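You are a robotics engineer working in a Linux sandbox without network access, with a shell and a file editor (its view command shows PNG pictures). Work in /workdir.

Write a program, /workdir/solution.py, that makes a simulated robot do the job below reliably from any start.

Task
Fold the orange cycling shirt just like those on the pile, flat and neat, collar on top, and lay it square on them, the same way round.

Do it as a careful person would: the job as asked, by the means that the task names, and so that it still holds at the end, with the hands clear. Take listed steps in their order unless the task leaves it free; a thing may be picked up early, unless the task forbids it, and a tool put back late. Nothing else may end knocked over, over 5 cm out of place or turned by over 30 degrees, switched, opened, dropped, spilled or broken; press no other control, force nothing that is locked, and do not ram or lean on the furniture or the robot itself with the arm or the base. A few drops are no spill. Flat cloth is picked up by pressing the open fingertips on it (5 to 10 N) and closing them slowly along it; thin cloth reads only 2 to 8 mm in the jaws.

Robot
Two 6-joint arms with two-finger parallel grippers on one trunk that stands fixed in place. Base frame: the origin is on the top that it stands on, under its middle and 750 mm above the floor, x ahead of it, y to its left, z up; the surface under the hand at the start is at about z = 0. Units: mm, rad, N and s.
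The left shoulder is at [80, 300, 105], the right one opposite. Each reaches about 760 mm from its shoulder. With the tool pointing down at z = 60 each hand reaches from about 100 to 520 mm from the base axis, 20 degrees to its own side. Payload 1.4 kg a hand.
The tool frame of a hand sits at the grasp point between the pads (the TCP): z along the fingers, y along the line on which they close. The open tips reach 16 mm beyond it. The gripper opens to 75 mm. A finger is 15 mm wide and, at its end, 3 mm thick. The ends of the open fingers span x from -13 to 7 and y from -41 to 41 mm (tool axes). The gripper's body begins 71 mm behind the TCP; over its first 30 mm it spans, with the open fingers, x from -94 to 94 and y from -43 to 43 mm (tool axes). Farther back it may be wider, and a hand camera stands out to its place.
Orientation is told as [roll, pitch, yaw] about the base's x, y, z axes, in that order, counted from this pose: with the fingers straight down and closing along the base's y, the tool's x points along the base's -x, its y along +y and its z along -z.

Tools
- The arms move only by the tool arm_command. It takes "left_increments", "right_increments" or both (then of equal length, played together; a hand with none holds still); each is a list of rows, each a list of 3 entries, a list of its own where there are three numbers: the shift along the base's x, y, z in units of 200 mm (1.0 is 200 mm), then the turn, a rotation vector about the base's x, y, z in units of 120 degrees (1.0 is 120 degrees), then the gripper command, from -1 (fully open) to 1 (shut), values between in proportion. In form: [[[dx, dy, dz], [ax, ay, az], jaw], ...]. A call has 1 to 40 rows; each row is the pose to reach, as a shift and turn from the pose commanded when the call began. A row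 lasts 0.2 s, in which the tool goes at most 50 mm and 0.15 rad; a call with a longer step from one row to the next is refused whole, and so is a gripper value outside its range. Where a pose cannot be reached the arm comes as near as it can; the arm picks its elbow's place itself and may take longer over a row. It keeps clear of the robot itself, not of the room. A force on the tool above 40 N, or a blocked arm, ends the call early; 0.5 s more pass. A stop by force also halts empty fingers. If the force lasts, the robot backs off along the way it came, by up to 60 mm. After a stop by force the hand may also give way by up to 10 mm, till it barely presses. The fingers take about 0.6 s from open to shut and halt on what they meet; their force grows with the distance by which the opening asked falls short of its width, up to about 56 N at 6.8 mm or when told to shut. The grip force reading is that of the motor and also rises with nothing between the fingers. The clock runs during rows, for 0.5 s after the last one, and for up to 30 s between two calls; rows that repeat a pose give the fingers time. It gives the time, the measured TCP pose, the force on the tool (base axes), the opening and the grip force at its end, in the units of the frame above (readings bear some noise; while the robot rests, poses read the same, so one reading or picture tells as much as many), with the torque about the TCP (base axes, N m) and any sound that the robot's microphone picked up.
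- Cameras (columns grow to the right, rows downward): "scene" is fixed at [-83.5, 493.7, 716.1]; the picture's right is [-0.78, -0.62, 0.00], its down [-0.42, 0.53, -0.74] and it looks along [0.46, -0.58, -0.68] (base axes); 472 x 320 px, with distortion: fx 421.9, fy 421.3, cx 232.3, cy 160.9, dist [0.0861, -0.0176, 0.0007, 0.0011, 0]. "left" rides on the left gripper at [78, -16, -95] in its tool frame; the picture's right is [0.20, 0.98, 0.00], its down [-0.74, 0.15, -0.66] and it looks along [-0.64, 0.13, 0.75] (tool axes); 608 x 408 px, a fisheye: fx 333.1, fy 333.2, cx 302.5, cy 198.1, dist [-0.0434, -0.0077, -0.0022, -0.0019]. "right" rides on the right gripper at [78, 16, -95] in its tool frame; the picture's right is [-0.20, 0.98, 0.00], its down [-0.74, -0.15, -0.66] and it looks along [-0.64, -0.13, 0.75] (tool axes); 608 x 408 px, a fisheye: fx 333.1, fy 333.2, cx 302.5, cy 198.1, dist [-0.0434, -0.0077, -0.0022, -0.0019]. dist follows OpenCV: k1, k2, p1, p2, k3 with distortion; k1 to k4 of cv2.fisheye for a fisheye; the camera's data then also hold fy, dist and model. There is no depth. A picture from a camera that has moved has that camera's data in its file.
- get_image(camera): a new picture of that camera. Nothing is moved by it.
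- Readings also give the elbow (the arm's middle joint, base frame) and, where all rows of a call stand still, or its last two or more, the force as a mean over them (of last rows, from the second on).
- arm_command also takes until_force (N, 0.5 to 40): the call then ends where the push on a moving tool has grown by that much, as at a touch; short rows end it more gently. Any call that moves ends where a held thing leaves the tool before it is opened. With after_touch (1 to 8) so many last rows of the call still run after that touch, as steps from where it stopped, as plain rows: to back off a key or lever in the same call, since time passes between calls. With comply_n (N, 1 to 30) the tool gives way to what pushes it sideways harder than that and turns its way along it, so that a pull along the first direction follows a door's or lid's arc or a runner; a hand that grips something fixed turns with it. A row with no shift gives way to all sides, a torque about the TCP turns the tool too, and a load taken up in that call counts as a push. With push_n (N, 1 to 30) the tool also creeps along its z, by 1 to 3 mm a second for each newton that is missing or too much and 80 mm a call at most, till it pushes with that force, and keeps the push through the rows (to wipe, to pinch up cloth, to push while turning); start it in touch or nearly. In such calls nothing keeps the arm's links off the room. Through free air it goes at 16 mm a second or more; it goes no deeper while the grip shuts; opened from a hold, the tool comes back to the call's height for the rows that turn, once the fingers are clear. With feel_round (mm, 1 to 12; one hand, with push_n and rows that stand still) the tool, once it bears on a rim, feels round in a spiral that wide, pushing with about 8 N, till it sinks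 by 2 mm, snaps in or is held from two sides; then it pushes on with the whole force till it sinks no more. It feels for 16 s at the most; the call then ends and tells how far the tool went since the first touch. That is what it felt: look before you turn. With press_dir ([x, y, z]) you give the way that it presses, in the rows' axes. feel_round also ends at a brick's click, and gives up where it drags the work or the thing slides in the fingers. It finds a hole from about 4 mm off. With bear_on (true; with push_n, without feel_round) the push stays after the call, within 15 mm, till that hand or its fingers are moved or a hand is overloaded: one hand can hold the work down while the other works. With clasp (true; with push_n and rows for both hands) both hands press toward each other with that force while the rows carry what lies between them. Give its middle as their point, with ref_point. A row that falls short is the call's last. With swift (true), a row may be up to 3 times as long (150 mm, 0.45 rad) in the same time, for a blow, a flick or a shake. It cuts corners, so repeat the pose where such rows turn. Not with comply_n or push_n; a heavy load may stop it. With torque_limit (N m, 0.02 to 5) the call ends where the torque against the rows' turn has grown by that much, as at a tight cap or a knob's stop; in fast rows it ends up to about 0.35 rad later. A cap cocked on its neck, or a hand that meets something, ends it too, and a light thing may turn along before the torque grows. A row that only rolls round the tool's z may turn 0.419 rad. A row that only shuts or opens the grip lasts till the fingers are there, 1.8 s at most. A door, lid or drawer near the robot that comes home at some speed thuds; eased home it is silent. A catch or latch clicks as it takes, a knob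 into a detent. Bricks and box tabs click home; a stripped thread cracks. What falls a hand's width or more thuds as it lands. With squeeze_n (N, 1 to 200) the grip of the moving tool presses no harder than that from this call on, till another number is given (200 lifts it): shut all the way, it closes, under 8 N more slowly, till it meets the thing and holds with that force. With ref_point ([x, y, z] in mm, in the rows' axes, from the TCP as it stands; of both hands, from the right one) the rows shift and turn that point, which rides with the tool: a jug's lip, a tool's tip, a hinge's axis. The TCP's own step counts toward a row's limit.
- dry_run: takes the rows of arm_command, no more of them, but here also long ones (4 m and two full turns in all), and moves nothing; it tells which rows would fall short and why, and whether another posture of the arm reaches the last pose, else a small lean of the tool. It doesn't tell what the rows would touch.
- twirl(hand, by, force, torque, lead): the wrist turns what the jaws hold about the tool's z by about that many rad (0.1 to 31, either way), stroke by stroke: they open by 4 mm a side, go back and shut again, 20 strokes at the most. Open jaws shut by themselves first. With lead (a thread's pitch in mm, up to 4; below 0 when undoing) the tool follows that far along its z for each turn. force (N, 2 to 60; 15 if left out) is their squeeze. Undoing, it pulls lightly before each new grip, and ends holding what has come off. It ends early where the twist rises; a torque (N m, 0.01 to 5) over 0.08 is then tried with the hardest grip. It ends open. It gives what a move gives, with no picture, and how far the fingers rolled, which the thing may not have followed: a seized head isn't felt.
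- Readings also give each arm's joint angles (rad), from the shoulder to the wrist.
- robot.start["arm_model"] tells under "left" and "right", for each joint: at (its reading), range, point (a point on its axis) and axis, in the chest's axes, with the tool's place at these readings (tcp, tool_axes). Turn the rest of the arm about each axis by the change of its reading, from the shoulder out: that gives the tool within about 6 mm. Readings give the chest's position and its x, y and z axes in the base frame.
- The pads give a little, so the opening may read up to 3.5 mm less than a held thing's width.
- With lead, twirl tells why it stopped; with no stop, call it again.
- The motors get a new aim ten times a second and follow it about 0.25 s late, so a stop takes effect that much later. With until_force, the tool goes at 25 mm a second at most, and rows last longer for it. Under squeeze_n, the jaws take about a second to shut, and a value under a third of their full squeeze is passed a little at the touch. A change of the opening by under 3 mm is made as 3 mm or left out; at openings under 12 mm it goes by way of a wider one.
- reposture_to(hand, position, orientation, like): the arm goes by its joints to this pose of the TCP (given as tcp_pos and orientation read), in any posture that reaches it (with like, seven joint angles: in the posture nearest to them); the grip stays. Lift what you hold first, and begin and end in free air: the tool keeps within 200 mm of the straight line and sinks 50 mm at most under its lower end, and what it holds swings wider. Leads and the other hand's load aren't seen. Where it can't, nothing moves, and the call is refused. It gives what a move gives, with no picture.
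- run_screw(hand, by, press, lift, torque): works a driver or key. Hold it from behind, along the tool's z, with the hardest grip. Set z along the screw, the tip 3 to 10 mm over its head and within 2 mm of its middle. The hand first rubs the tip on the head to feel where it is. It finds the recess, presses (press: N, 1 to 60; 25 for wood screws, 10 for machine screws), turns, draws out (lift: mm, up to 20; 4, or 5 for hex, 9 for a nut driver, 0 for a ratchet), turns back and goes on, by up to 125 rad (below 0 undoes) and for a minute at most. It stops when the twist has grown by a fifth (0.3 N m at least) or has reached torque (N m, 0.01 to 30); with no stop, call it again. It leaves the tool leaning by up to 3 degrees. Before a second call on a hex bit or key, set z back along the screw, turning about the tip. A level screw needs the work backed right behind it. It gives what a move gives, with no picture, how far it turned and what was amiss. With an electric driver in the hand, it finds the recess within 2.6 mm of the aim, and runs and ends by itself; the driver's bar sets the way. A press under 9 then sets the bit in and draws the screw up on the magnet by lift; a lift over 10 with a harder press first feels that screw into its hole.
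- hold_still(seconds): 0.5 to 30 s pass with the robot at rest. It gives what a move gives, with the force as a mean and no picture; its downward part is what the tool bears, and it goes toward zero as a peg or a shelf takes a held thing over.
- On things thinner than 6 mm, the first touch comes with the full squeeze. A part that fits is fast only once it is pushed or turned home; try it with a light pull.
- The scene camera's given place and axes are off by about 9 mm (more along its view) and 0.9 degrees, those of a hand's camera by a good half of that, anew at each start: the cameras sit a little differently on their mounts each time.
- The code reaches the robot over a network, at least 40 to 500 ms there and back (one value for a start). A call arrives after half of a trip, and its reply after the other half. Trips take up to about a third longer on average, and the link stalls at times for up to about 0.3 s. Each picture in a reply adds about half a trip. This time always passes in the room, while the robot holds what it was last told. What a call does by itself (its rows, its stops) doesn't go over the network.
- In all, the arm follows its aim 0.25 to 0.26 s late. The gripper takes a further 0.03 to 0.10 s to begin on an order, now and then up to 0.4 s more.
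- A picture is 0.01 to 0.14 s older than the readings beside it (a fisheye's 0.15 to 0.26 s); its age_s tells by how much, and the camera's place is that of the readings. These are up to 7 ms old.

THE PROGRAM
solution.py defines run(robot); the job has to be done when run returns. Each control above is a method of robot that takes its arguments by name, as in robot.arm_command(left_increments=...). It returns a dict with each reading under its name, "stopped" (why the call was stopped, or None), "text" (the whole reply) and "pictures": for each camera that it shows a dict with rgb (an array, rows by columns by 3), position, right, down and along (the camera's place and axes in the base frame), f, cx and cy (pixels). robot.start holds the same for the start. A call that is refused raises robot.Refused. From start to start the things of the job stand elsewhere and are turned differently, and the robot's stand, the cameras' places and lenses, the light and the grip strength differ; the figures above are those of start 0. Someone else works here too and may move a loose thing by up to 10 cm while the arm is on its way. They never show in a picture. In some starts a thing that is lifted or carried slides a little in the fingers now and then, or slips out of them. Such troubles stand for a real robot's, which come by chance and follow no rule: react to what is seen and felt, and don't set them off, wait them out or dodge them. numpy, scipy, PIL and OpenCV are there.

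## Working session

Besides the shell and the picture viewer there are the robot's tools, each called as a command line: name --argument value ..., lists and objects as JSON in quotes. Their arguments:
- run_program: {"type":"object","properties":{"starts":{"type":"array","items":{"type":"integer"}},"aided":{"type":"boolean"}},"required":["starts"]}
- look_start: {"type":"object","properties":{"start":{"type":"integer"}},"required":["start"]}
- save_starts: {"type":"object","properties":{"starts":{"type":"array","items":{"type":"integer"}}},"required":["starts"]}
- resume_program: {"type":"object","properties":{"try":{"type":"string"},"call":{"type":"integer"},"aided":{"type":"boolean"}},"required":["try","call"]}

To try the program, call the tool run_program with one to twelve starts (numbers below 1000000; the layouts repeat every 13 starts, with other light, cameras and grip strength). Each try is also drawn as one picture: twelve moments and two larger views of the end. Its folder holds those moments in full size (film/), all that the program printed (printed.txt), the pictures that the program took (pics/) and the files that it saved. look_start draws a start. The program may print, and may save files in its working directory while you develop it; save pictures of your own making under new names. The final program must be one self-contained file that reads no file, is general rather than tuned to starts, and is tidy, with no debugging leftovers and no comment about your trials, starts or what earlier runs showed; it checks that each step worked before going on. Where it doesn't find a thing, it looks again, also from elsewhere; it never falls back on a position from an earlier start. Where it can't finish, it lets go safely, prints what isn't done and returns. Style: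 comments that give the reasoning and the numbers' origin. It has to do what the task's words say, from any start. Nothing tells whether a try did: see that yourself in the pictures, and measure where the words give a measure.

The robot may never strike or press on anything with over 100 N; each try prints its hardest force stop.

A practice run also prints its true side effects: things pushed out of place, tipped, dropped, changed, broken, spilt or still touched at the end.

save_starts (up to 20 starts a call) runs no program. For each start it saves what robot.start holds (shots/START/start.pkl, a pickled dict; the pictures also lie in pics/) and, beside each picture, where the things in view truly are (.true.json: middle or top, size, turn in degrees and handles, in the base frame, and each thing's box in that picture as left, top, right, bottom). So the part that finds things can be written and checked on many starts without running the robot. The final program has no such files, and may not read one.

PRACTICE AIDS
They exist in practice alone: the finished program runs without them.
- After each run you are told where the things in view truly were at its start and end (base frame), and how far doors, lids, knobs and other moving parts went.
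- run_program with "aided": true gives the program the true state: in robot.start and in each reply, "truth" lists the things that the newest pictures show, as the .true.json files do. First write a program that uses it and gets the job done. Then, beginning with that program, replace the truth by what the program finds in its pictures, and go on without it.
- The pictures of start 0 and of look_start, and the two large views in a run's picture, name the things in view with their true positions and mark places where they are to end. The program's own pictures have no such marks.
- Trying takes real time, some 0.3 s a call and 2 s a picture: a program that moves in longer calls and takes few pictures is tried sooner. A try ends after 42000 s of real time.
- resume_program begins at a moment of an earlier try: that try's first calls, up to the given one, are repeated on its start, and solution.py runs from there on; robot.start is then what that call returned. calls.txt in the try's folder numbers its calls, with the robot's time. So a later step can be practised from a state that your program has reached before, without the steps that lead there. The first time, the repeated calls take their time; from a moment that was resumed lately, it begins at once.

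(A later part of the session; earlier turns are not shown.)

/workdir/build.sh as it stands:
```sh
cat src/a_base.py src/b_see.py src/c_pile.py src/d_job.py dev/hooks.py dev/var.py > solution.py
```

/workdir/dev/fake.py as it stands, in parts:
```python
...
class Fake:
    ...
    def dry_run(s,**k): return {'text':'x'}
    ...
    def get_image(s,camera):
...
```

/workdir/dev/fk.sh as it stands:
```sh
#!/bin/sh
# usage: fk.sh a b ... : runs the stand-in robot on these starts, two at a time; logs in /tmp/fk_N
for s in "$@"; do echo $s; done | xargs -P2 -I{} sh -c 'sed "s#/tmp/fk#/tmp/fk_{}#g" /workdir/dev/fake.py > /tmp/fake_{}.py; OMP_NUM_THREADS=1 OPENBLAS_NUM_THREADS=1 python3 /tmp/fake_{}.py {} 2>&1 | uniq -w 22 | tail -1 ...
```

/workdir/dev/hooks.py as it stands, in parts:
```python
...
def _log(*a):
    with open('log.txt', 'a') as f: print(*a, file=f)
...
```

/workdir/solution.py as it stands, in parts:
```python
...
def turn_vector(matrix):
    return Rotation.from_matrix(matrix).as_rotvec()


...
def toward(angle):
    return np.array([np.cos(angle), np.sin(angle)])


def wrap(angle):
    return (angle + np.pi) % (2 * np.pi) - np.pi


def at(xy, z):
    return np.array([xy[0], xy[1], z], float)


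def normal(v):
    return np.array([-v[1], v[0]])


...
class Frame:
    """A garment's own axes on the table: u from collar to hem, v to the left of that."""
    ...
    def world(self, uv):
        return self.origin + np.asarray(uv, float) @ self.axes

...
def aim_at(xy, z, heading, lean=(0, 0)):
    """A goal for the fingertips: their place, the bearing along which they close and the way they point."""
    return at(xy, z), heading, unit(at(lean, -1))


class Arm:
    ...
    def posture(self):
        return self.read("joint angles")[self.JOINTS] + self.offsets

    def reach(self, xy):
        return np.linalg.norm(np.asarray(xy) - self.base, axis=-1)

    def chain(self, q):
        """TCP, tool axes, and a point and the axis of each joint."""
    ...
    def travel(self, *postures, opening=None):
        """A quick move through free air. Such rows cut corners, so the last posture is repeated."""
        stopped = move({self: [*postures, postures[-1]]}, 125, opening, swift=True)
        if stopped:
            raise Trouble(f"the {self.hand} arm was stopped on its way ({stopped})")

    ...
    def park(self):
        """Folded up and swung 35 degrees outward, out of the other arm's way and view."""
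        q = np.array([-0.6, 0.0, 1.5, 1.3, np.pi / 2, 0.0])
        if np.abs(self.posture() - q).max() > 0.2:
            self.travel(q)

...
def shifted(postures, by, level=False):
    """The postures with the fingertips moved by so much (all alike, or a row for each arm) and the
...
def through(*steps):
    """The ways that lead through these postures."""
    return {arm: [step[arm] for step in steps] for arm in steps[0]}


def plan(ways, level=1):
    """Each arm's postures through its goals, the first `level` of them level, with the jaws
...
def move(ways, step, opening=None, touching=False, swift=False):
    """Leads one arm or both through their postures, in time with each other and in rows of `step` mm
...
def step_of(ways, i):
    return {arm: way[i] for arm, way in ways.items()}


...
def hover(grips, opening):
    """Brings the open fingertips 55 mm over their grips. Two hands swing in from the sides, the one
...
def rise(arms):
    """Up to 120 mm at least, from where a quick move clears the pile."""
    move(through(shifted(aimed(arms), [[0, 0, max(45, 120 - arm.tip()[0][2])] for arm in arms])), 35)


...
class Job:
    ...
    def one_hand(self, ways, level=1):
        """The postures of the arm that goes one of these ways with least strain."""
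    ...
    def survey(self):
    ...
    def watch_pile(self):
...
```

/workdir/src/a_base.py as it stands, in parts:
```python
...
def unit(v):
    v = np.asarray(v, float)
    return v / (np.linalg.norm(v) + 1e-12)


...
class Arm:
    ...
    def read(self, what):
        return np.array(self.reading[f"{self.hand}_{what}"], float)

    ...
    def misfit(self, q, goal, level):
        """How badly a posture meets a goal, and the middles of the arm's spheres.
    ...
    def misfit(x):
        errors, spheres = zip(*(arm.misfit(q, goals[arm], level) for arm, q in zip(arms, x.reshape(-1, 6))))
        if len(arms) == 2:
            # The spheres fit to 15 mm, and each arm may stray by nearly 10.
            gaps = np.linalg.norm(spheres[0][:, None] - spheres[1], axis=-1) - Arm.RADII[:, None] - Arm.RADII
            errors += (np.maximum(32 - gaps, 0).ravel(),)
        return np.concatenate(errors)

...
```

```bash
cd /workdir; mkdir -p old/src10; cp src/*.py dev/hooks.py old/src10/; grep -n -A8 "^def _pose_rows" runs/009_start0/solution.py | head -12
cat > dev/x11.py <<'E'

def swept(frame, twists):
    """Origins and angles after these steady motions (du, dv, turn) in the frame's own axes."""
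    du, dv, by = np.asarray(twists, float).T
    chord = (du + 1j * dv) * np.sinc(by / 2 / np.pi) * np.exp(1j * (frame.angle + by / 2))
    return frame.origin + np.c_[chord.real, chord.imag], frame.angle + by

def push_pile(self, cost, lean):
    pile = self.pile
    side, far, slip, bend = (g.ravel() for g in np.meshgrid(np.arange(4), np.arange(10, 400, 10), np.arange(-0.3, 0.31, 0.1), np.arange(-4.5, 4.6, 0.5) / 1000))
    ahead = np.exp(0.5j * np.pi * side)
    depth, span = np.where(side % 2, pile.width, pile.length) / 2, np.where(side % 2, pile.length, pile.width) / 2
    offset = -(6000 * bend + depth * slip)
    shift, contact = far * ahead * (1 + 1j * slip), ahead * (1j * offset - depth - 10)
    twists = np.c_[shift.real, shift.imag, far * bend]
    fine = np.abs(offset) < span - 62
    for share in (0, 0.5, 1):
        origins, angles = swept(pile.frame, share * twists)
        tips = contact * np.exp(1j * angles)
        fine &= np.abs(self.arms[0].reach(origins + np.c_[tips.real, tips.imag]) - 340) < 200
    total = cost(origins, angles) + 20 * np.abs(slip) + 1000 * np.abs(bend)
    best = np.argmin(np.where(fine, total, np.inf))
    way = []
    for share, gap in [(0, 30)] + [(s, 0) for s in np.linspace(0, 1, 6)]:
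        (origin,), (angle,) = swept(pile.frame, [share * twists[best]])
        f = Frame(origin, angle + side[best] * np.pi / 2)
        way.append(aim_at(f.world([-depth[best] - 10 - gap, offset[best]]), 8, f.angle + np.pi / 2, lean * f.axes[0]))
    _log('PUSH', side[best], far[best], round(slip[best], 2), round(1000 * bend[best], 1), round(offset[best]), 'to', np.round(origin), round(np.degrees(wrap(angle))))
    ways = self.one_hand([way], 7)
    hover(step_of(ways, 0), 74)
    move(ways, 14, touching=True)
    move(through(shifted(step_of(ways, -1), at(-25 * f.axes[0], 0))), 20)
    rise(ways)
    pile.frame = Frame(origin, angle)

def _rows(arm, qs, op):
    return [[((arm.chain(q)[0] - arm.aim[0]) / 200).tolist(), (turn_vector(arm.chain(q)[1] @ arm.aim[1].T) / np.radians(120)).tolist(), 1 - 2 * op / 75] for q in qs]

def run(robot):
    job = Job(robot); job.stage = 'x'
    neck = [t for t in robot.start['truth'] if 'orange' in t['name']][0]['neck']
    rng = np.random.default_rng(int(abs(robot.start['pictures']['scene']['position'][0]) * 1000))
    def tr():
        t = robot.get_image(camera='left')['truth']
        _log('TRUE', [(x['name'][7:11], np.round(x['centre'][:2]).tolist(), x.get('yaw')) for x in t if 'folded' in x['name']])
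    if neck[0] < 200:
        job.survey(); job.watch_pile(); tr(); home = job.pile.frame; lean = rng.choice([0.15, 0.45]); _log('lean', lean)
        for goal in (Frame([385, 305], home.angle - np.sign(wrap(home.angle) + .01) * .45), home):
            for k in range(2):
                cost = lambda o, a: np.linalg.norm(o - goal.origin, axis=1) + 90 * np.abs(wrap(a - goal.angle))
                if k and cost(job.pile.frame.origin[None], np.array([job.pile.frame.angle]))[0] < 18: break
                _log('GOAL', goal.origin, np.degrees(wrap(goal.angle)))
                push_pile(job, cost, lean); job.watch_pile(); tr()
        return
    out = []
    for k in range(10):
        still, mover = job.arms[::(1 if k % 3 == 2 else -1)]; s = still.side
        mover.park()
        xy = still.base + rng.uniform(200, 420) * toward(s * rng.uniform(-.6, .6))
        g = aim_at(xy, 80, rng.uniform(0, np.pi)); q = plan({still: [g]})[0][still][0]
        try: still.travel(q, opening=0)
        except Exception as e: _log(e); continue
        for _ in range(22):
            f = rng.uniform(-.05, .9); target = still.base + (xy - still.base) * f; z = rng.choice([30, 30, rng.uniform(30, 280)])
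            d = toward(s * rng.uniform(1.4, 2.3)); hd = rng.uniform(0, np.pi); lean = rng.uniform(-.2, .6) * d + rng.normal(size=2) * .2
            way = [aim_at(target - d * r, z, hd, lean) for r in np.arange(280, -40, -8)]
            qs, cost = plan({mover: way[::6]}, 0); qs = qs[mover]
            qs = [a + (b - a) * i / 6 for a, b in zip(qs, qs[1:]) for i in range(6)]
            t = robot.dry_run(**{mover.hand + '_increments': _rows(mover, qs, 0)})['text']
            out.append(dict(still=still.hand, qs=still.posture(), q=np.array(qs), text=t, op=0))
        _pickle.dump(out, open('clear.pkl', 'wb'))
E
sh build.sh; cat dev/x11.py >> solution.py; sh dev/fk.sh 1 2>&1 | tail; grep -E "PUSH|PLAN|GOAL" /tmp/fk_1/log.txt
```

```text
989:def _pose_rows(arm, qs, opening):
990-    rows=[]
991-    for q in qs:
992-        place, tool = arm.chain(q - arm.offsets)[:2]
993-        rows.append([((place - arm.aim[0]) / 200).tolist(), (turn_vector(tool @ arm.aim[1].T) / np.radians(120)).tolist(), float(1-2*opening/75)])
994-    return rows
995-def _ik(arm, tip, R, q):
996-    for _ in range(30):
997-        place, tool, points, axes = arm.chain(q); p=place+tool@TIP
start 1 sim 78 cpu 5.2 GOAL [385. 305.] -14.745871878345959 l0.0 GOAL [385. 305.] -14.745871878345959 l10.7 GOAL [285.84288482 497.96420091] 11.037228902541097 l0.0
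GOAL [385. 305.] -14.745871878345959
PUSH 3 210 0.3 -0.5 -23 to [378. 299.] 5
PLAN l 0.0
GOAL [385. 305.] -14.745871878345959
PUSH 0 10 0.0 0.0 0 to [387. 300.] 5
PLAN l 10.7
GOAL [285.84288482 497.96420091] 11.037228902541097
PUSH 1 210 0.3 0.5 -29 to [297. 500.] 11
PLAN l 0.0
```

```bash
cd /workdir; sed -i 's/+ 90 \* np.abs(wrap(a - goal.angle))/+ 250 * np.abs(wrap(a - goal.angle))/; s/\[0\] < 18: break/[0] < 30: break/; s/Frame(\[385, 305\]/Frame([370, 305]/' dev/x11.py; sh build.sh; cat dev/x11.py >> solution.py
```

```text
(no output)
```

run_program --starts '[0,1,2,3,7,9,4,5,6]' --aided true

```text
start 0: the program ran to its end; ended at 94 s after 57 calls; force stops 0; side effects: none; picture: runs/011_start0/film.png
truly, at the start (base frame, mm): orange cycling shirt middle [280.0, -11.0, 2.0], its own corners (two of the hem, then the upper outer ends) [[526.0, 133.0, 2.0], [495.0, -199.0, 2.0], [143.0, -252.0, 3.0], [189.0, 251.0, 3.0]], the middle of its top edge [78.0, 8.0, 2.0], 100% lying open; folded blue shirt middle [341.0, 448.0, 31.0], turned 63.0 degrees; folded yellow shirt middle [337.0, 455.0, 10.0], turned 60.0 degrees
truly, at the end (base frame, mm): orange cycling shirt middle [280.0, -12.0, 2.0], its own corners (two of the hem, then the upper outer ends) [[526.0, 133.0, 2.0], [495.0, -199.0, 2.0], [143.0, -252.0, 3.0], [195.0, 246.0, 2.0]], the middle of its top edge [78.0, 8.0, 2.0], 100% lying open; folded blue shirt middle [355.0, 448.0, 31.0], turned 64.0 degrees; folded yellow shirt middle [353.0, 447.0, 10.0], turned 62.0 degrees

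start 1: the program crashed; ended at 55 s after 32 calls; force stops 0; side effects: shirt pile was pushed out of place; picture: runs/011_start1/film.png
truly, at the start (base frame, mm): orange cycling shirt middle [297.0, 34.0, 2.0], its own corners (two of the hem, then the upper outer ends) [[529.0, 200.0, 2.0], [528.0, -133.0, 2.0], [182.0, -218.0, 3.0], [183.0, 287.0, 3.0]], the middle of its top edge [94.0, 34.0, 2.0], 100% lying open; folded blue shirt middle [287.0, 499.0, 31.0], turned 101.0 degrees; folded yellow shirt middle [273.0, 498.0, 10.0], turned 99.0 degrees
truly, at the end (base frame, mm): orange cycling shirt middle [297.0, 34.0, 2.0], its own corners (two of the hem, then the upper outer ends) [[529.0, 200.0, 2.0], [528.0, -133.0, 2.0], [182.0, -218.0, 3.0], [186.0, 283.0, 4.0]], the middle of its top edge [94.0, 34.0, 2.0], 100% lying open; folded blue shirt middle [340.0, 323.0, 31.0], turned 81.0 degrees; folded yellow shirt middle [331.0, 335.0, 10.0], turned 78.0 degrees
Traceback (most recent call last):
  File "solution.py", line 1344, in run
    push_pile(job, cost, lean); job.watch_pile(); tr()
    ~~~~~~~~~^^^^^^^^^^^^^^^^^
  File "solution.py", line 1321, in push_pile
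    hover(step_of(ways, 0), 74)
    ~~~~~^^^^^^^^^^^^^^^^^^^^^^
  File "solution.py", line 696, in hover
    raise Trouble("a hand could not get down to the cloth")
<run_path>.Trouble: a hand could not get down to the cloth

start 2: the program ran to its end; ended at 76 s after 38 calls; force stops 0; side effects: none; picture: runs/011_start2/film.png
truly, at the start (base frame, mm): orange cycling shirt middle [274.0, -3.0, 2.0], its own corners (two of the hem, then the upper outer ends) [[509.0, 159.0, 2.0], [502.0, -174.0, 2.0], [154.0, -253.0, 3.0], [164.0, 252.0, 3.0]], the middle of its top edge [71.0, 1.0, 2.0], 100% lying open; folded blue shirt middle [323.0, 481.0, 31.0], turned 121.0 degrees; folded yellow shirt middle [310.0, 486.0, 10.0], turned 118.0 degrees
truly, at the end (base frame, mm): orange cycling shirt middle [274.0, -3.0, 2.0], its own corners (two of the hem, then the upper outer ends) [[509.0, 159.0, 2.0], [502.0, -174.0, 2.0], [154.0, -253.0, 3.0], [164.0, 252.0, 3.0]], the middle of its top edge [71.0, 1.0, 2.0], 100% lying open; folded blue shirt middle [318.0, 475.0, 31.0], turned 120.0 degrees; folded yellow shirt middle [307.0, 478.0, 10.0], turned 118.0 degrees

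start 3: the program ran to its end; ended at 80 s after 46 calls; force stops 0; side effects: bike shirt is still touched; picture: runs/011_start3/film.png
truly, at the start (base frame, mm): orange cycling shirt middle [297.0, 11.0, 2.0], its own corners (two of the hem, then the upper outer ends) [[521.0, 187.0, 2.0], [535.0, -146.0, 2.0], [193.0, -246.0, 3.0], [172.0, 258.0, 3.0]], the middle of its top edge [94.0, 2.0, 2.0], 100% lying open; folded blue shirt middle [295.0, 458.0, 31.0], turned 63.0 degrees; folded yellow shirt middle [292.0, 465.0, 10.0], turned 60.0 degrees
truly, at the end (base frame, mm): orange cycling shirt middle [232.0, 216.0, 5.0], its own corners (two of the hem, then the upper outer ends) [[483.0, 332.0, 2.0], [409.0, 12.0, 2.0], [71.0, 6.0, 2.0], [145.0, 387.0, 5.0]], the middle of its top edge [97.0, 211.0, 19.0], 86% lying open; folded blue shirt middle [300.0, 462.0, 31.0], turned 65.0 degrees; folded yellow shirt middle [295.0, 468.0, 10.0], turned 61.0 degrees

start 7: the program ran to its end; ended at 71 s after 45 calls; force stops 0; side effects: bike shirt is still touched; picture: runs/011_start7/film.png
truly, at the start (base frame, mm): orange cycling shirt middle [278.0, -9.0, 2.0], its own corners (two of the hem, then the upper outer ends) [[511.0, 155.0, 2.0], [508.0, -178.0, 2.0], [160.0, -260.0, 3.0], [167.0, 244.0, 3.0]], the middle of its top edge [75.0, -7.0, 2.0], 100% lying open; folded blue shirt middle [282.0, 479.0, 31.0], turned 66.0 degrees; folded yellow shirt middle [277.0, 485.0, 10.0], turned 64.0 degrees
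truly, at the end (base frame, mm): orange cycling shirt middle [220.0, 229.0, 6.0], its own corners (two of the hem, then the upper outer ends) [[460.0, 364.0, 2.0], [403.0, 37.0, 2.0], [72.0, 21.0, 2.0], [140.0, 392.0, 8.0]], the middle of its top edge [128.0, 193.0, 20.0], 81% lying open; folded blue shirt middle [290.0, 475.0, 31.0], turned 64.0 degrees; folded yellow shirt middle [283.0, 478.0, 10.0], turned 62.0 degrees

start 9: the program ran to its end; ended at 86 s after 54 calls; force stops 0; side effects: none; picture: runs/011_start9/film.png
truly, at the start (base frame, mm): orange cycling shirt middle [288.0, 51.0, 2.0], its own corners (two of the hem, then the upper outer ends) [[530.0, 202.0, 2.0], [508.0, -130.0, 2.0], [156.0, -193.0, 3.0], [190.0, 311.0, 3.0]], the middle of its top edge [86.0, 65.0, 2.0], 100% lying open; folded blue shirt middle [333.0, 397.0, 31.0], turned 85.0 degrees; folded yellow shirt middle [323.0, 410.0, 10.0], turned 83.0 degrees
truly, at the end (base frame, mm): orange cycling shirt middle [289.0, 45.0, 3.0], its own corners (two of the hem, then the upper outer ends) [[522.0, 202.0, 2.0], [508.0, -131.0, 2.0], [156.0, -192.0, 2.0], [231.0, 260.0, 5.0]], the middle of its top edge [87.0, 66.0, 2.0], 99% lying open; folded blue shirt middle [339.0, 407.0, 31.0], turned 83.0 degrees; folded yellow shirt middle [332.0, 413.0, 10.0], turned 84.0 degrees

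start 4: the program ran to its end; ended at 166 s after 193 calls; force stops 0; side effects: none; picture: runs/011_start4/film.png
truly, at the start (base frame, mm): orange cycling shirt middle [429.0, -236.0, 2.0], its own corners (two of the hem, then the upper outer ends) [[448.0, 49.0, 2.0], [705.0, -163.0, 2.0], [552.0, -485.0, 3.0], [162.0, -165.0, 3.0]], the middle of its top edge [301.0, -393.0, 2.0], 100% lying open; folded blue shirt middle [285.0, 125.0, 31.0], turned 130.0 degrees; folded yellow shirt middle [269.0, 127.0, 10.0], turned 128.0 degrees
truly, at the end (base frame, mm): orange cycling shirt middle [429.0, -236.0, 2.0], its own corners (two of the hem, then the upper outer ends) [[448.0, 49.0, 2.0], [705.0, -163.0, 2.0], [552.0, -485.0, 3.0], [162.0, -165.0, 3.0]], the middle of its top edge [301.0, -393.0, 2.0], 100% lying open; folded blue shirt middle [285.0, 125.0, 31.0], turned 130.0 degrees; folded yellow shirt middle [269.0, 127.0, 10.0], turned 128.0 degrees
truly, parts that move: olive e-bike rear brake lever turns from 0 (shut) to 24 (open) degrees: -0 at the start, -0 to -0 on the way, -0 at the end
stop x stopped in row 5 (right hand): the arm was blocked; the comm
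stop x stopped in row 4 (right hand): the arm was blocked; the comm

start 5: the program ran to its end; ended at 176 s after 237 calls; force stops 0; side effects: none; picture: runs/011_start5/film.png
truly, at the start (base frame, mm): orange cycling shirt middle [410.0, -261.0, 2.0], its own corners (two of the hem, then the upper outer ends) [[453.0, 22.0, 2.0], [691.0, -211.0, 2.0], [510.0, -519.0, 3.0], [149.0, -166.0, 3.0]], the middle of its top edge [268.0, -405.0, 2.0], 100% lying open; folded blue shirt middle [271.0, 107.0, 31.0], turned 139.0 degrees; folded yellow shirt middle [258.0, 101.0, 10.0], turned 136.0 degrees
truly, at the end (base frame, mm): orange cycling shirt middle [410.0, -261.0, 2.0], its own corners (two of the hem, then the upper outer ends) [[453.0, 22.0, 2.0], [691.0, -211.0, 2.0], [510.0, -519.0, 3.0], [149.0, -166.0, 3.0]], the middle of its top edge [268.0, -405.0, 2.0], 100% lying open; folded blue shirt middle [271.0, 107.0, 31.0], turned 139.0 degrees; folded yellow shirt middle [258.0, 101.0, 10.0], turned 136.0 degrees

start 6: the program crashed; ended at 103 s after 119 calls; force stops 0; side effects: bike b is still touched; picture: runs/011_start6/film.png
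truly, at the start (base frame, mm): orange cycling shirt middle [468.0, -263.0, 2.0], its own corners (two of the hem, then the upper outer ends) [[584.0, -2.0, 2.0], [752.0, -290.0, 2.0], [497.0, -537.0, 2.0], [241.0, -103.0, 3.0]], the middle of its top edge [293.0, -365.0, 2.0], 100% lying open; folded blue shirt middle [270.0, 106.0, 31.0], turned 137.0 degrees; folded yellow shirt middle [257.0, 103.0, 10.0], turned 135.0 degrees
truly, at the end (base frame, mm): orange cycling shirt middle [468.0, -263.0, 2.0], its own corners (two of the hem, then the upper outer ends) [[584.0, -2.0, 2.0], [752.0, -290.0, 2.0], [497.0, -537.0, 2.0], [241.0, -103.0, 3.0]], the middle of its top edge [293.0, -365.0, 2.0], 100% lying open; folded blue shirt middle [270.0, 106.0, 31.0], turned 137.0 degrees; folded yellow shirt middle [257.0, 103.0, 10.0], turned 135.0 degrees
stop x stopped in row 2 (right hand): the arm was blocked (forearm 
Traceback (most recent call last):
  File "solution.py", line 1349, in run
    mover.park()
    ~~~~~~~~~~^^
  File "solution.py", line 235, in park
    self.travel(q)
    ~~~~~~~~~~~^^^
  File "solution.py", line 225, in travel
    raise Trouble(f"the {self.hand} arm was stopped on its way ({stopped})")
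<run_path>.Trouble: the right arm was stopped on its way (stopped in row 2 (right hand): the arm was blocked (forearm on something outside); the commanded pose is now the measured one)
```

```bash
cd /workdir; for s in 0 1 2 3 7 9; do echo "## $s"; grep -E "^(lean|PUSH|TRUE|PILE)" runs/011_start$s/log.txt | sed -e "s/[]['(),]//g; s/\.0//g; s/  */ /g" | tr '\n' ';' | cut -c1-1000; echo; done; tail -4 runs/011_start1/log.txt | cut -c1-300; grep -B2 -h blocked runs/011_start{4,6}/log.txt | cut -c1-260
```

```text
## 0
PILE 348. 450. 334.1 220 177 42;PILE 346. 449. 334.1 220 177 42;TRUE blue 341 448 63 yell 337 455 60;lean 0.45;PUSH 3 150 0.3 3 -45 to 356. 294. 0;PILE 330. 295. 4.6 220 177 42;TRUE blue 324 296 94;PUSH 0 40 0.2 -2 -10 to 370. 305. 0;PILE 377. 303. 1.8 220 177 42;TRUE blue 370 302 91 yell 351 305 88;PUSH 1 140 0.3 -3.5 -6 to 366. 447. -26;PILE 397. 430. 334.1 220 177 42;TRUE blue 391 429 63 yell 377 435 60;PUSH 2 50 0.1 0 -11 to 350. 447. -26;PILE 361. 449. 334.8 220 177 42;TRUE blue 355 448 64;

## 1
PILE 296. 497. 10.2 220 176 44;PILE 295. 497. 10.7 220 176 44;TRUE blue 287 499 101 yell 273 498 99;lean 0.15;PUSH 3 180 0.3 -2.5 -11 to 342. 317. -15;PILE 344. 317. 350 220 176 44;TRUE blue 340 323 81 yell 331 335 78;PUSH 0 30 0 -3 18 to 373. 310. -15;

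## 2
PILE 319. 485. 30.4 218 175 46;PILE 320. 484. 31.8 218 175 46;TRUE blue 323 481 121 yell 310 486 118;lean 0.45;PUSH 3 180 -0.1 -2.5 24 to 361. 310. 6;PILE 375. 314. 10.6 218 175 46;TRUE blue 376 312 100 yell 363 309 97;PUSH 1 180 0 2 -12 to 311. 481. 31;PILE 316. 478. 30.6 218 175 46;TRUE blue 318 475 120 yell 307 478 118;

## 3
PILE 301. 467. 333.1 213 171 56;PILE 300. 468. 333.5 213 171 56;TRUE blue 295 458 63 yell 292 465 60;lean 0.45;PUSH 3 150 0.3 3 -44 to 308. 313. -1;PILE 285. 312. 3.4 213 171 56;TRUE blue 278 306 93;PUSH 3 30 0.3 -2.5 -11 to 295. 283. -1;PILE 286. 281. 3.7 213 171 56;TRUE blue 279 275 93;PUSH 1 190 0.1 -2.5 6 to 300. 469. -24;PILE 305. 471. 335.5 213 171 56;TRUE blue 300 462 65 yell 295 468 61;

## 7
PILE 273. 490. 338 213 172 56;PILE 273. 491. 338.5 213 172 56;TRUE blue 282 479 66 yell 277 485 64;lean 0.45;PUSH 3 180 0.3 2.5 -41 to 299. 306. 4;PILE 264. 306. 9.7 213 172 56;TRUE blue 266 295 97;PUSH 3 50 0.3 -2 -14 to 285. 258. 4;PILE 269. 257. 9.3 213 172 56;TRUE blue 271 248 97;PUSH 1 230 0.1 -2.5 6 to 275. 485. -24;PILE 281. 487. 335.8 213 172 56;TRUE blue 290 475 64 yell 283 478 62;

## 9
PILE 318. 408. 357.2 219 180 42;PILE 321. 408. 358.1 219 180 42;TRUE blue 333 397 85 yell 323 410 83;lean 0.15;PUSH 3 110 0.2 4 -42 to 363. 305. 23;PILE 343. 298. 27.5 219 180 42;TRUE blue 351 288 115 yell 338 291 113;PUSH 0 30 -0.1 -2 23 to 371. 308. 24;PILE 381. 321. 27.8 219 180 42;TRUE blue 389 308 115 yell 370 307 112;PUSH 1 110 0.3 -4.5 0 to 324. 419. -1;PILE 349. 419. 358.9 219 180 42;TRUE blue 362 406 86 yell 344 412 85;PUSH 2 30 0.2 -0.5 -19 to 319. 414. -2;PILE 326. 420. 356.3 219 180 42;TRUE blue 339 407 83 yell 332 413 84;

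PUSH 0 30 0.0 -3.0 18 to [373. 310.] -15
PLAN l 11.2
 t=53.9 l n=5 tip [202. 362. 117.] err [ 3.  1. -1.] lean 17 hd -102 F [1.6 0.6 1.3] gap 74.2 q [-1.  -0.8  2.3  1.4  1.3  2. ] sw  
 t=55.0 l n=2 tip [202. 362. 117.] err [ 3.  1. 54.] lean 17 hd -102 F [1.2 0.1 0.4] gap 74.2 q [-1.  -0.8  2.3  1.4  1.3  2. ]   SHORT  row 1 (row 1: the arm would meet the robot's body; short by 28.0 mm and 0.0 rad)
 t=1.4 l n=3 tip [315. 475. 197.] err [1. 1. 6.] lean 20 hd 125 F [0.9 1.5 0. ] gap 74.9 q [-0.6  0.   1.5  1.3  1.6  0. ] sw  
 t=3.3 r n=5 tip [ 367. -464.   78.] err [10. 22. -2.] lean 1 hd 21 F [-1.7  2.3 -1.1] gap 0.0 q [-0.6  0.4  1.4  1.3  1.6  0.6] sw stopped in row 5 (right hand): the arm was blocked; the commanded pose is now the measured one 
the right arm was stopped on its way (stopped in row 5 (right hand): the arm was blocked; the commanded pose is now the measured one)
--
 t=81.9 l n=3 tip [432. 376.  82.] err [0. 1. 2.] lean 1 hd 135 F [-1.2  0.2 -1.6] gap 0.0 q [-0.3  0.6  1.2  1.4  1.6  0.5] sw  
 t=101.4 l n=3 tip [317. 476. 205.] err [ 3.  1. 14.] lean 22 hd 125 F [-1.1 -0.6  0.7] gap 0.0 q [-0.6 -0.   1.5  1.3  1.6  0. ] sw  
 t=103.2 r n=6 tip [ 349. -460.  150.] err [-51.  -5.  69.] lean 12 hd 16 F [0.  0.5 0.2] gap 0.0 q [-0.6  0.1  1.5  1.3  1.6  0.7] sw stopped in row 4 (right hand): the arm was blocked; the commanded pose is now the measured one 
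the right arm was stopped on its way (stopped in row 4 (right hand): the arm was blocked; the commanded pose is now the measured one)
--
 t=61.8 r n=6 tip [ 419. -199.   80.] err [-8. -1. -1.] lean 0 hd 156 F [-2.5 -1.  -0.9] gap 0.0 q [ 0.4  0.5  1.3  1.3  1.6 -0.8] sw  
 t=82.6 r n=5 tip [ 349. -496.   76.] err [ 1. -2. -4.] lean 0 hd 83 F [ 1.6 -1.6  0.4] gap 0.0 q [-0.5  0.5  1.4  1.3  1.6 -0.4] sw  
 t=103.3 r n=3 tip [ 348. -495.   78.] err [  38.  -26. -110.] lean 0 hd 82 F [ 0.9 -0.7  1.1] gap 0.0 q [-0.5  0.4  1.4  1.3  1.6 -0.4] sw stopped in row 2 (right hand): the arm was blocked (forearm on something outside); the commanded pose is now the measure
```

View /workdir/runs/011_start6/film.png

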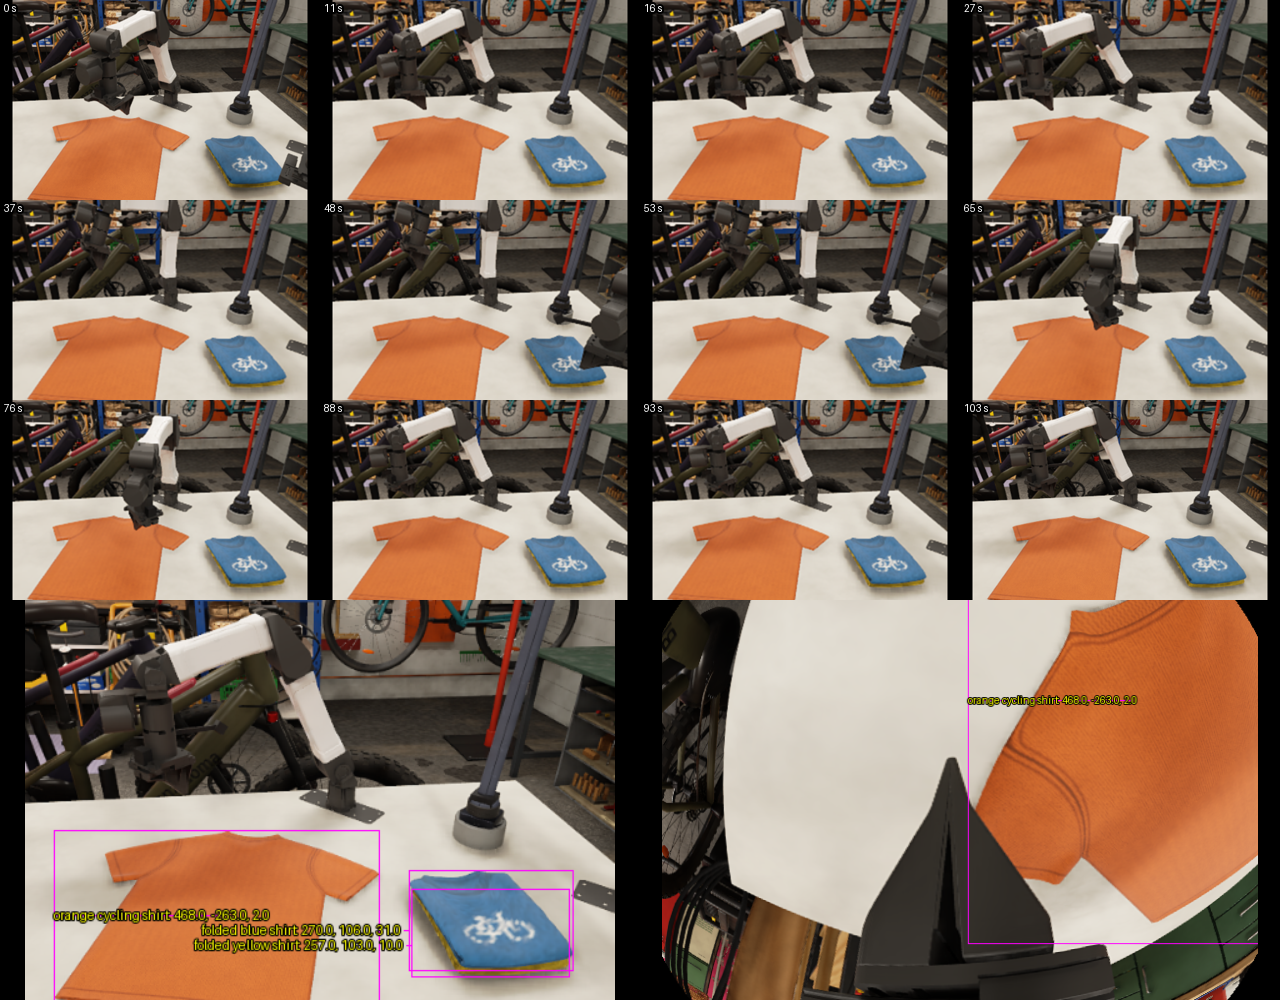

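```bash
cd /workdir; ls runs/011_start6/film | head -20; python3 - <<'E'
import cv2,json,numpy as np,glob
ims=[]
for f in ['shots/6/pics/000_scene.png','shots/4/pics/000_scene.png']:
    im=cv2.imread(f); d=json.load(open(f[:-4]+'.json')); print({k:(np.round(v,2).tolist() if k in('position','right','down','along') else v) for k,v in d.items() if k in('position','right','down','along','f')})
    g=(255*(im[:170,:300]/255.)**.6).astype(np.uint8); ims.append(cv2.resize(g,None,fx=3.4,fy=3.4,interpolation=cv2.INTER_CUBIC))
cv2.imwrite('dev/m.png',np.vstack(ims))
for s in (4,5,6,10,11,12,0,1,2):
    t=json.load(open(f'shots/{s}/pics/000_scene.true.json'))['things']
    print(s,[(x['name'],x.get('centre'),x.get('size'),x.get('handles')) for x in t if 'shirt' not in x['name']])
E
```

```text
00_0s.png
01_11s.png
02_16s.png
03_27s.png
04_37s.png
05_48s.png
06_53s.png
07_65s.png
08_76s.png
09_88s.png
10_93s.png
11_103s.png
{'position': [973.3, 282.5, 568.2], 'right': [-0.59, 0.81, 0.0], 'down': [0.38, 0.27, -0.89], 'along': [-0.72, -0.52, -0.46], 'f': 421.9}
{'position': [790.2, 486.9, 568.9], 'right': [-0.82, 0.58, 0.0], 'down': [0.25, 0.36, -0.9], 'along': [-0.52, -0.74, -0.44], 'f': 421.9}
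4 []
5 []
6 []
10 []
11 []
12 []
0 []
1 []
2 []
```

View /workdir/dev/m.png

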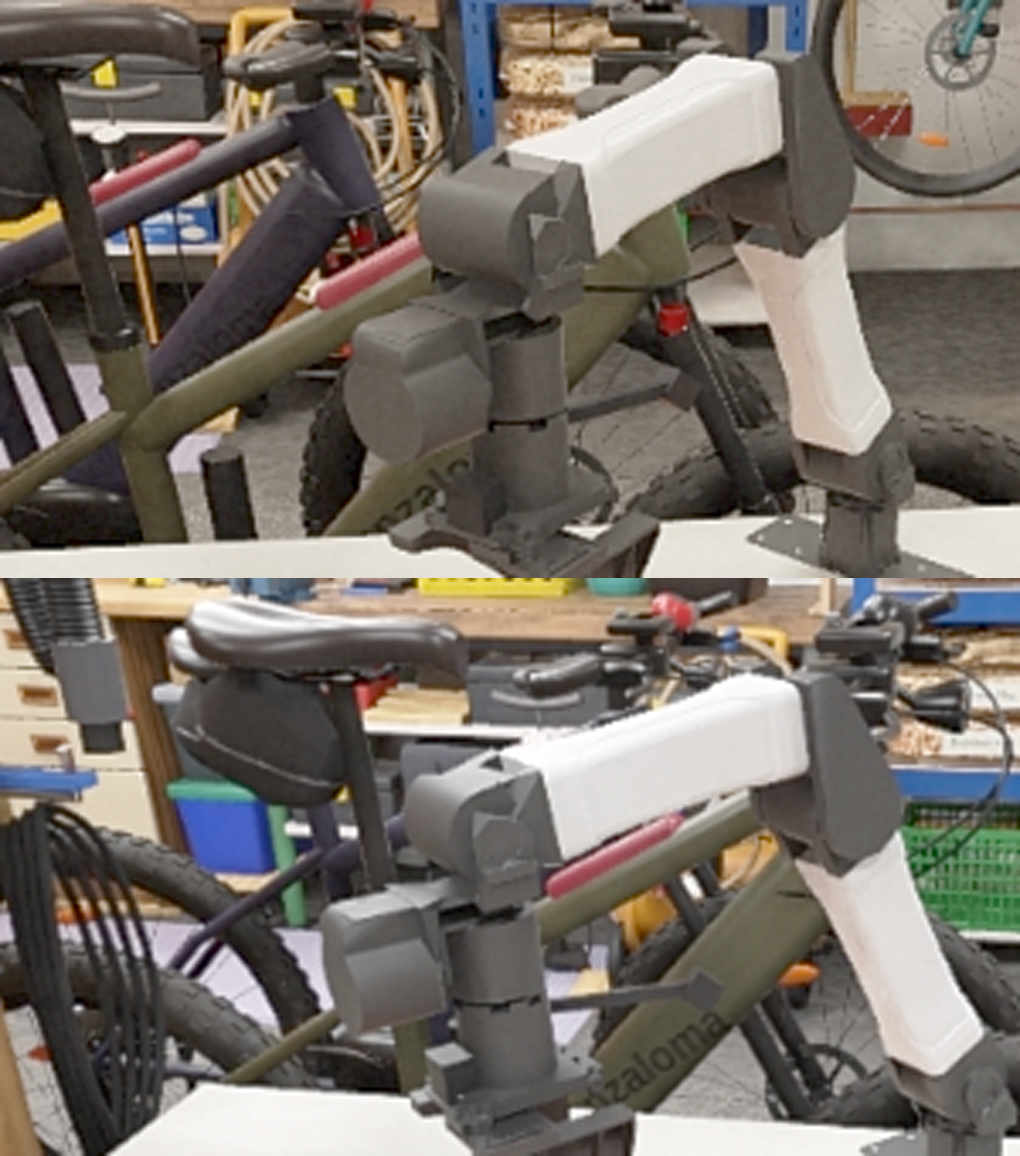

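```bash
cd /workdir; python3 - <<'E'
import cv2,json,numpy as np,glob,pickle
G={}; exec(open('/workdir/src/a_base.py').read(),G)
class R: pass
np.set_printoptions(precision=0,suppress=True)
ims=[]
for f in ['runs/011_start6/film/07_65s.png','runs/011_start6/film/11_103s.png']:
    im=cv2.imread(f); print(im.shape); h,w=im.shape[:2]
    g=(255*(im[:int(h*.42),int(w*.15):int(w*.75)]/255.)**.6).astype(np.uint8); ims.append(cv2.resize(g,(1000,int(1000*g.shape[0]/g.shape[1])),interpolation=cv2.INTER_CUBIC))
cv2.imwrite('dev/m.png',np.vstack(ims))
for s in (4,5,6):
    r=R(); r.start=pickle.load(open(f'shots/{s}/start.pkl','rb')); a=G['Arm'](r,'right')
    for m in pickle.load(open(f'runs/011_start{s}/moves.pkl','rb')):
        if m['hand']=='right' and m['q'][0]<-.25:
            P=a.chain(m['q'])[2]; print(s,'%.2f %.2f %.2f'%tuple(m['q'][:3]),P[2],P[3],'BLOCK' if 'blocked' in m['text'] else '')
E
```

```text
(400, 640, 3)
(400, 640, 3)
4 -0.56 0.43 1.42 [ 171. -369.  345.] [ 385. -502.  334.] BLOCK
4 -0.60 0.01 1.50 [  78. -312.  369.] [ 276. -448.  444.] 
4 -0.61 0.01 1.49 [  78. -313.  369.] [ 275. -451.  446.] 
4 -0.58 0.14 1.51 [ 108. -332.  366.] [ 316. -469.  407.] BLOCK
4 -0.60 0.01 1.51 [  79. -313.  369.] [ 278. -449.  442.] 
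5 -0.59 0.00 1.51 [  77. -311.  369.] [ 277. -445.  443.] 
5 -0.60 0.01 1.49 [  79. -313.  369.] [ 278. -449.  445.] 
5 -0.48 -0.07 2.01 [  60. -300.  368.] [ 281. -417.  337.] 
5 -0.60 -0.01 1.51 [  74. -310.  369.] [ 273. -445.  446.] 
6 -0.30 0.42 1.44 [ 181. -338.  346.] [ 422. -413.  333.] 
6 -0.36 0.57 1.20 [ 212. -358.  327.] [ 447. -448.  337.] 
6 -0.59 0.00 1.50 [  77. -311.  369.] [ 276. -446.  445.] 
6 -0.55 0.45 1.40 [ 176. -370.  343.] [ 391. -501.  332.] 
6 -0.55 0.44 1.41 [ 174. -369.  344.] [ 389. -500.  335.] BLOCK
```

View /workdir/dev/m.png

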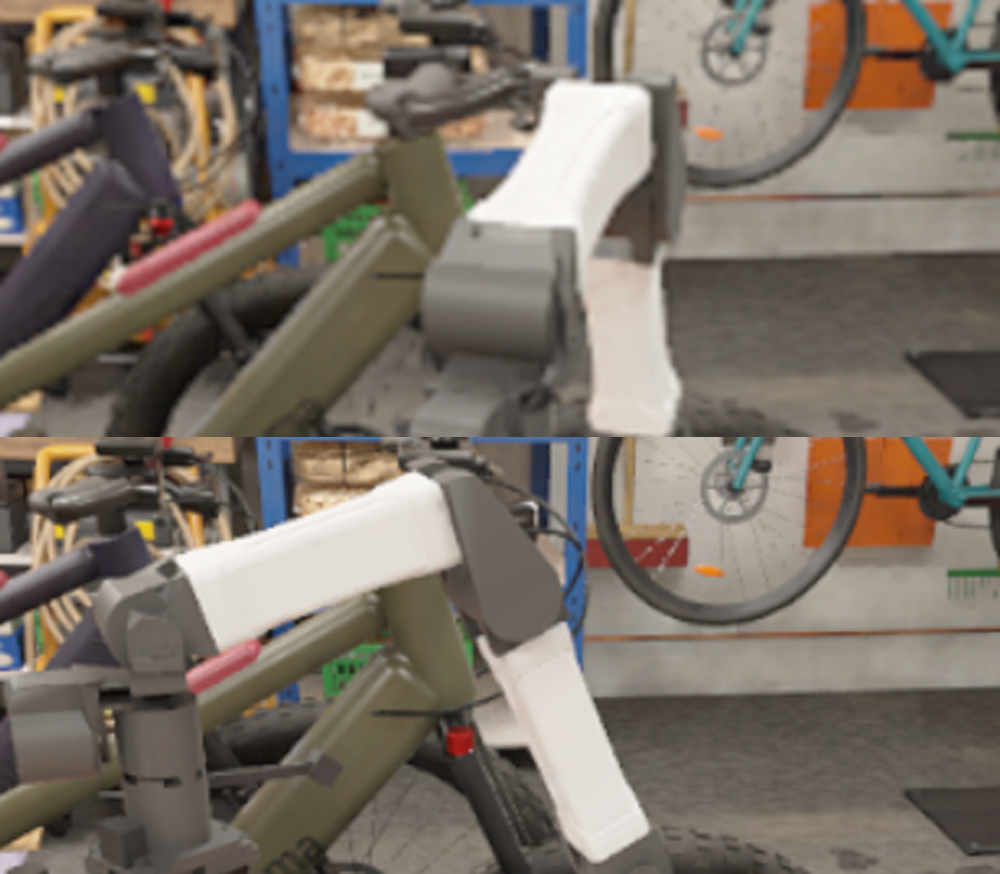

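```bash
cd /workdir; cat > dev/clr2.py <<'E'
import pickle,re,numpy as np,collections
from scipy.optimize import least_squares
G={}; exec(open('/workdir/src/a_base.py').read(),G); unit=G['unit']
class R: pass
S=[]; cnt=collections.Counter()
def parts(arm,q):
    p,T,P,A=arm.chain(q); sp=arm.misfit(q,(np.zeros(3),0,np.zeros(3)),0)[1][:10]
    up=unit(P[2]-P[1]); fo=unit(P[3]-P[2]); n=np.cross(fo,A[2])
    tip=p+T@G['TIP']
    return dict(sp=np.vstack([sp,tip]),P=P,n=n,side=A[2]*arm.side,up=up,fo=fo)
for run,ss in (('011',(4,5,6)),('009',(0,1,2,3,7,8))):
  for s in ss:
    o=pickle.load(open(f'/workdir/runs/{run}_start{s}/clear.pkl','rb'))
    r=R(); r.start=pickle.load(open(f'/workdir/shots/{s}/start.pkl','rb')); arms={h:G['Arm'](r,h) for h in G['HANDS']}
    for x in o:
        t=x['text']; A=arms[x['still']]; B=arms['left' if x['still']=='right' else 'right']
        m=re.findall(r'row (\d+): ([^;]*); short by ([\d.]+)',t)
        if m and 'other arm' in m[0][1]:
            i,short=int(m[0][0])-1,float(m[0][2]); cnt[run,'hit']+=1
            if i<2: continue
            step=np.linalg.norm(B.tip(x['q'][i])[0]-B.tip(x['q'][i-1])[0])
            f=np.clip(short/step,0,1.6); q=x['q'][i]+(x['q'][i-1]-x['q'][i])*f; S.append((1,parts(A,x['qs']),parts(B,q),run))
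            if i>4: S.append((0,parts(A,x['qs']),parts(B,x['q'][i-3]),run))
        elif 'every row' in t: cnt[run,'free']+=1; S.append((0,parts(A,x['qs']),parts(B,x['q'][-1]),run))
        else: cnt[run,m[0][1][:30] if m else t[:30]]+=1
print(cnt)
RAD=np.r_[G['Arm'].RADII[:10],5]
hit=np.array([s[0] for s in S],bool); new=np.array([s[3]=='011' for s in S])
def seg(p,a,b):
    d=b-a; t=np.clip(((p-a[:,None])*d[:,None]).sum(-1)/(d*d).sum(-1)[:,None],0,1); return np.linalg.norm(p-a[:,None]-t[...,None]*d[:,None],axis=-1)
X=[{k:np.array([s[j][k] for s in S]) for k in S[0][1]} for j in (1,2)]
def gaps(v):
    out=[(np.linalg.norm(X[0]['sp'][:,:,None]-X[1]['sp'][:,None],axis=-1)-RAD[:,None]-RAD).reshape(len(S),-1).min(1)]
    for k in range(3):
        g=[]
        for a,b in ((X[0],X[1]),(X[1],X[0])):
            P=a['P']
            if k==0: d=seg(b['sp'],P[:,1]+v[3]*a['side'],P[:,2]+v[3]*a['side'])-v[0]
            if k==1: d=seg(b['sp'],P[:,2]+v[4]*a['n']+v[5]*a['fo'],P[:,3]-70*a['fo'])-v[1]
            if k==2: d=seg(b['sp'],P[:,0]*[1,1,0],P[:,1])-v[2]
            g.append((d-RAD).min(1))
        out.append(np.minimum(*g))
    return np.array(out).T
v0=np.array([40,35,45,0,40,40.])
print('n sign',X[0]['n'][:3].round(2))
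f=least_squares(lambda v:np.r_[np.where(hit,gaps(v).min(1),np.minimum(gaps(v).min(1),0)),.05*(v-v0)],v0,loss='soft_l1',f_scale=4)
g=gaps(f.x); m=g.min(1); print(f.x.round(),np.bincount(g.argmin(1)[hit]))
for sel in (new,~new): print('hit pct',np.percentile(m[hit&sel],[1,5,25,50,75,95,99,100]).round(),'free',np.percentile(m[~hit&sel],[0,1,5]).round())
for k in range(4):
    s=hit&(g.argmin(1)==k)
    if s.any(): print(k,np.percentile(m[s],[5,50,95,100]).round())
E
python3 dev/clr2.py
```

```text
Counter({('009', 'hit'): 658, ('009', 'free'): 448, ('011', 'hit'): 287, ('011', 'free'): 71, ('009', "the arm would meet the robot's"): 63, ('011', 'joint 6 at its end (1 is at th'): 53, ('011', 'joint 4 at its end (1 is at th'): 47, ('011', "the arm would meet the robot's"): 40, ('009', 'joint 6 at its end (1 is at th'): 11, ('011', 'joint 4, 6 at its end (1 is at'): 5, ('009', 'joint 4 at its end (1 is at th'): 4, ('011', "the arm can't take that pose f"): 3, ('009', 'joint 4, 6 at its end (1 is at'): 1})
n sign [[ 0.12 -0.02  0.99]
 [ 0.12 -0.02  0.99]
 [ 0.12 -0.02  0.99]]
[48. 41. 57.  6. 89.  6.] [756 125  31  20]
hit pct [-23. -13.  -4.   2.  10.  37.  57.  73.] free [-30. -12.  -6.]
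hit pct [-12.  -9.  -4.  -0.   3.   9.  12.  16.] free [-19. -11.  -5.]
0 [-10.  -0.  10.  64.]
1 [-10.   0.  31.  51.]
2 [-12.   5.  62.  73.]
3 [-9.  1. 15. 37.]
```

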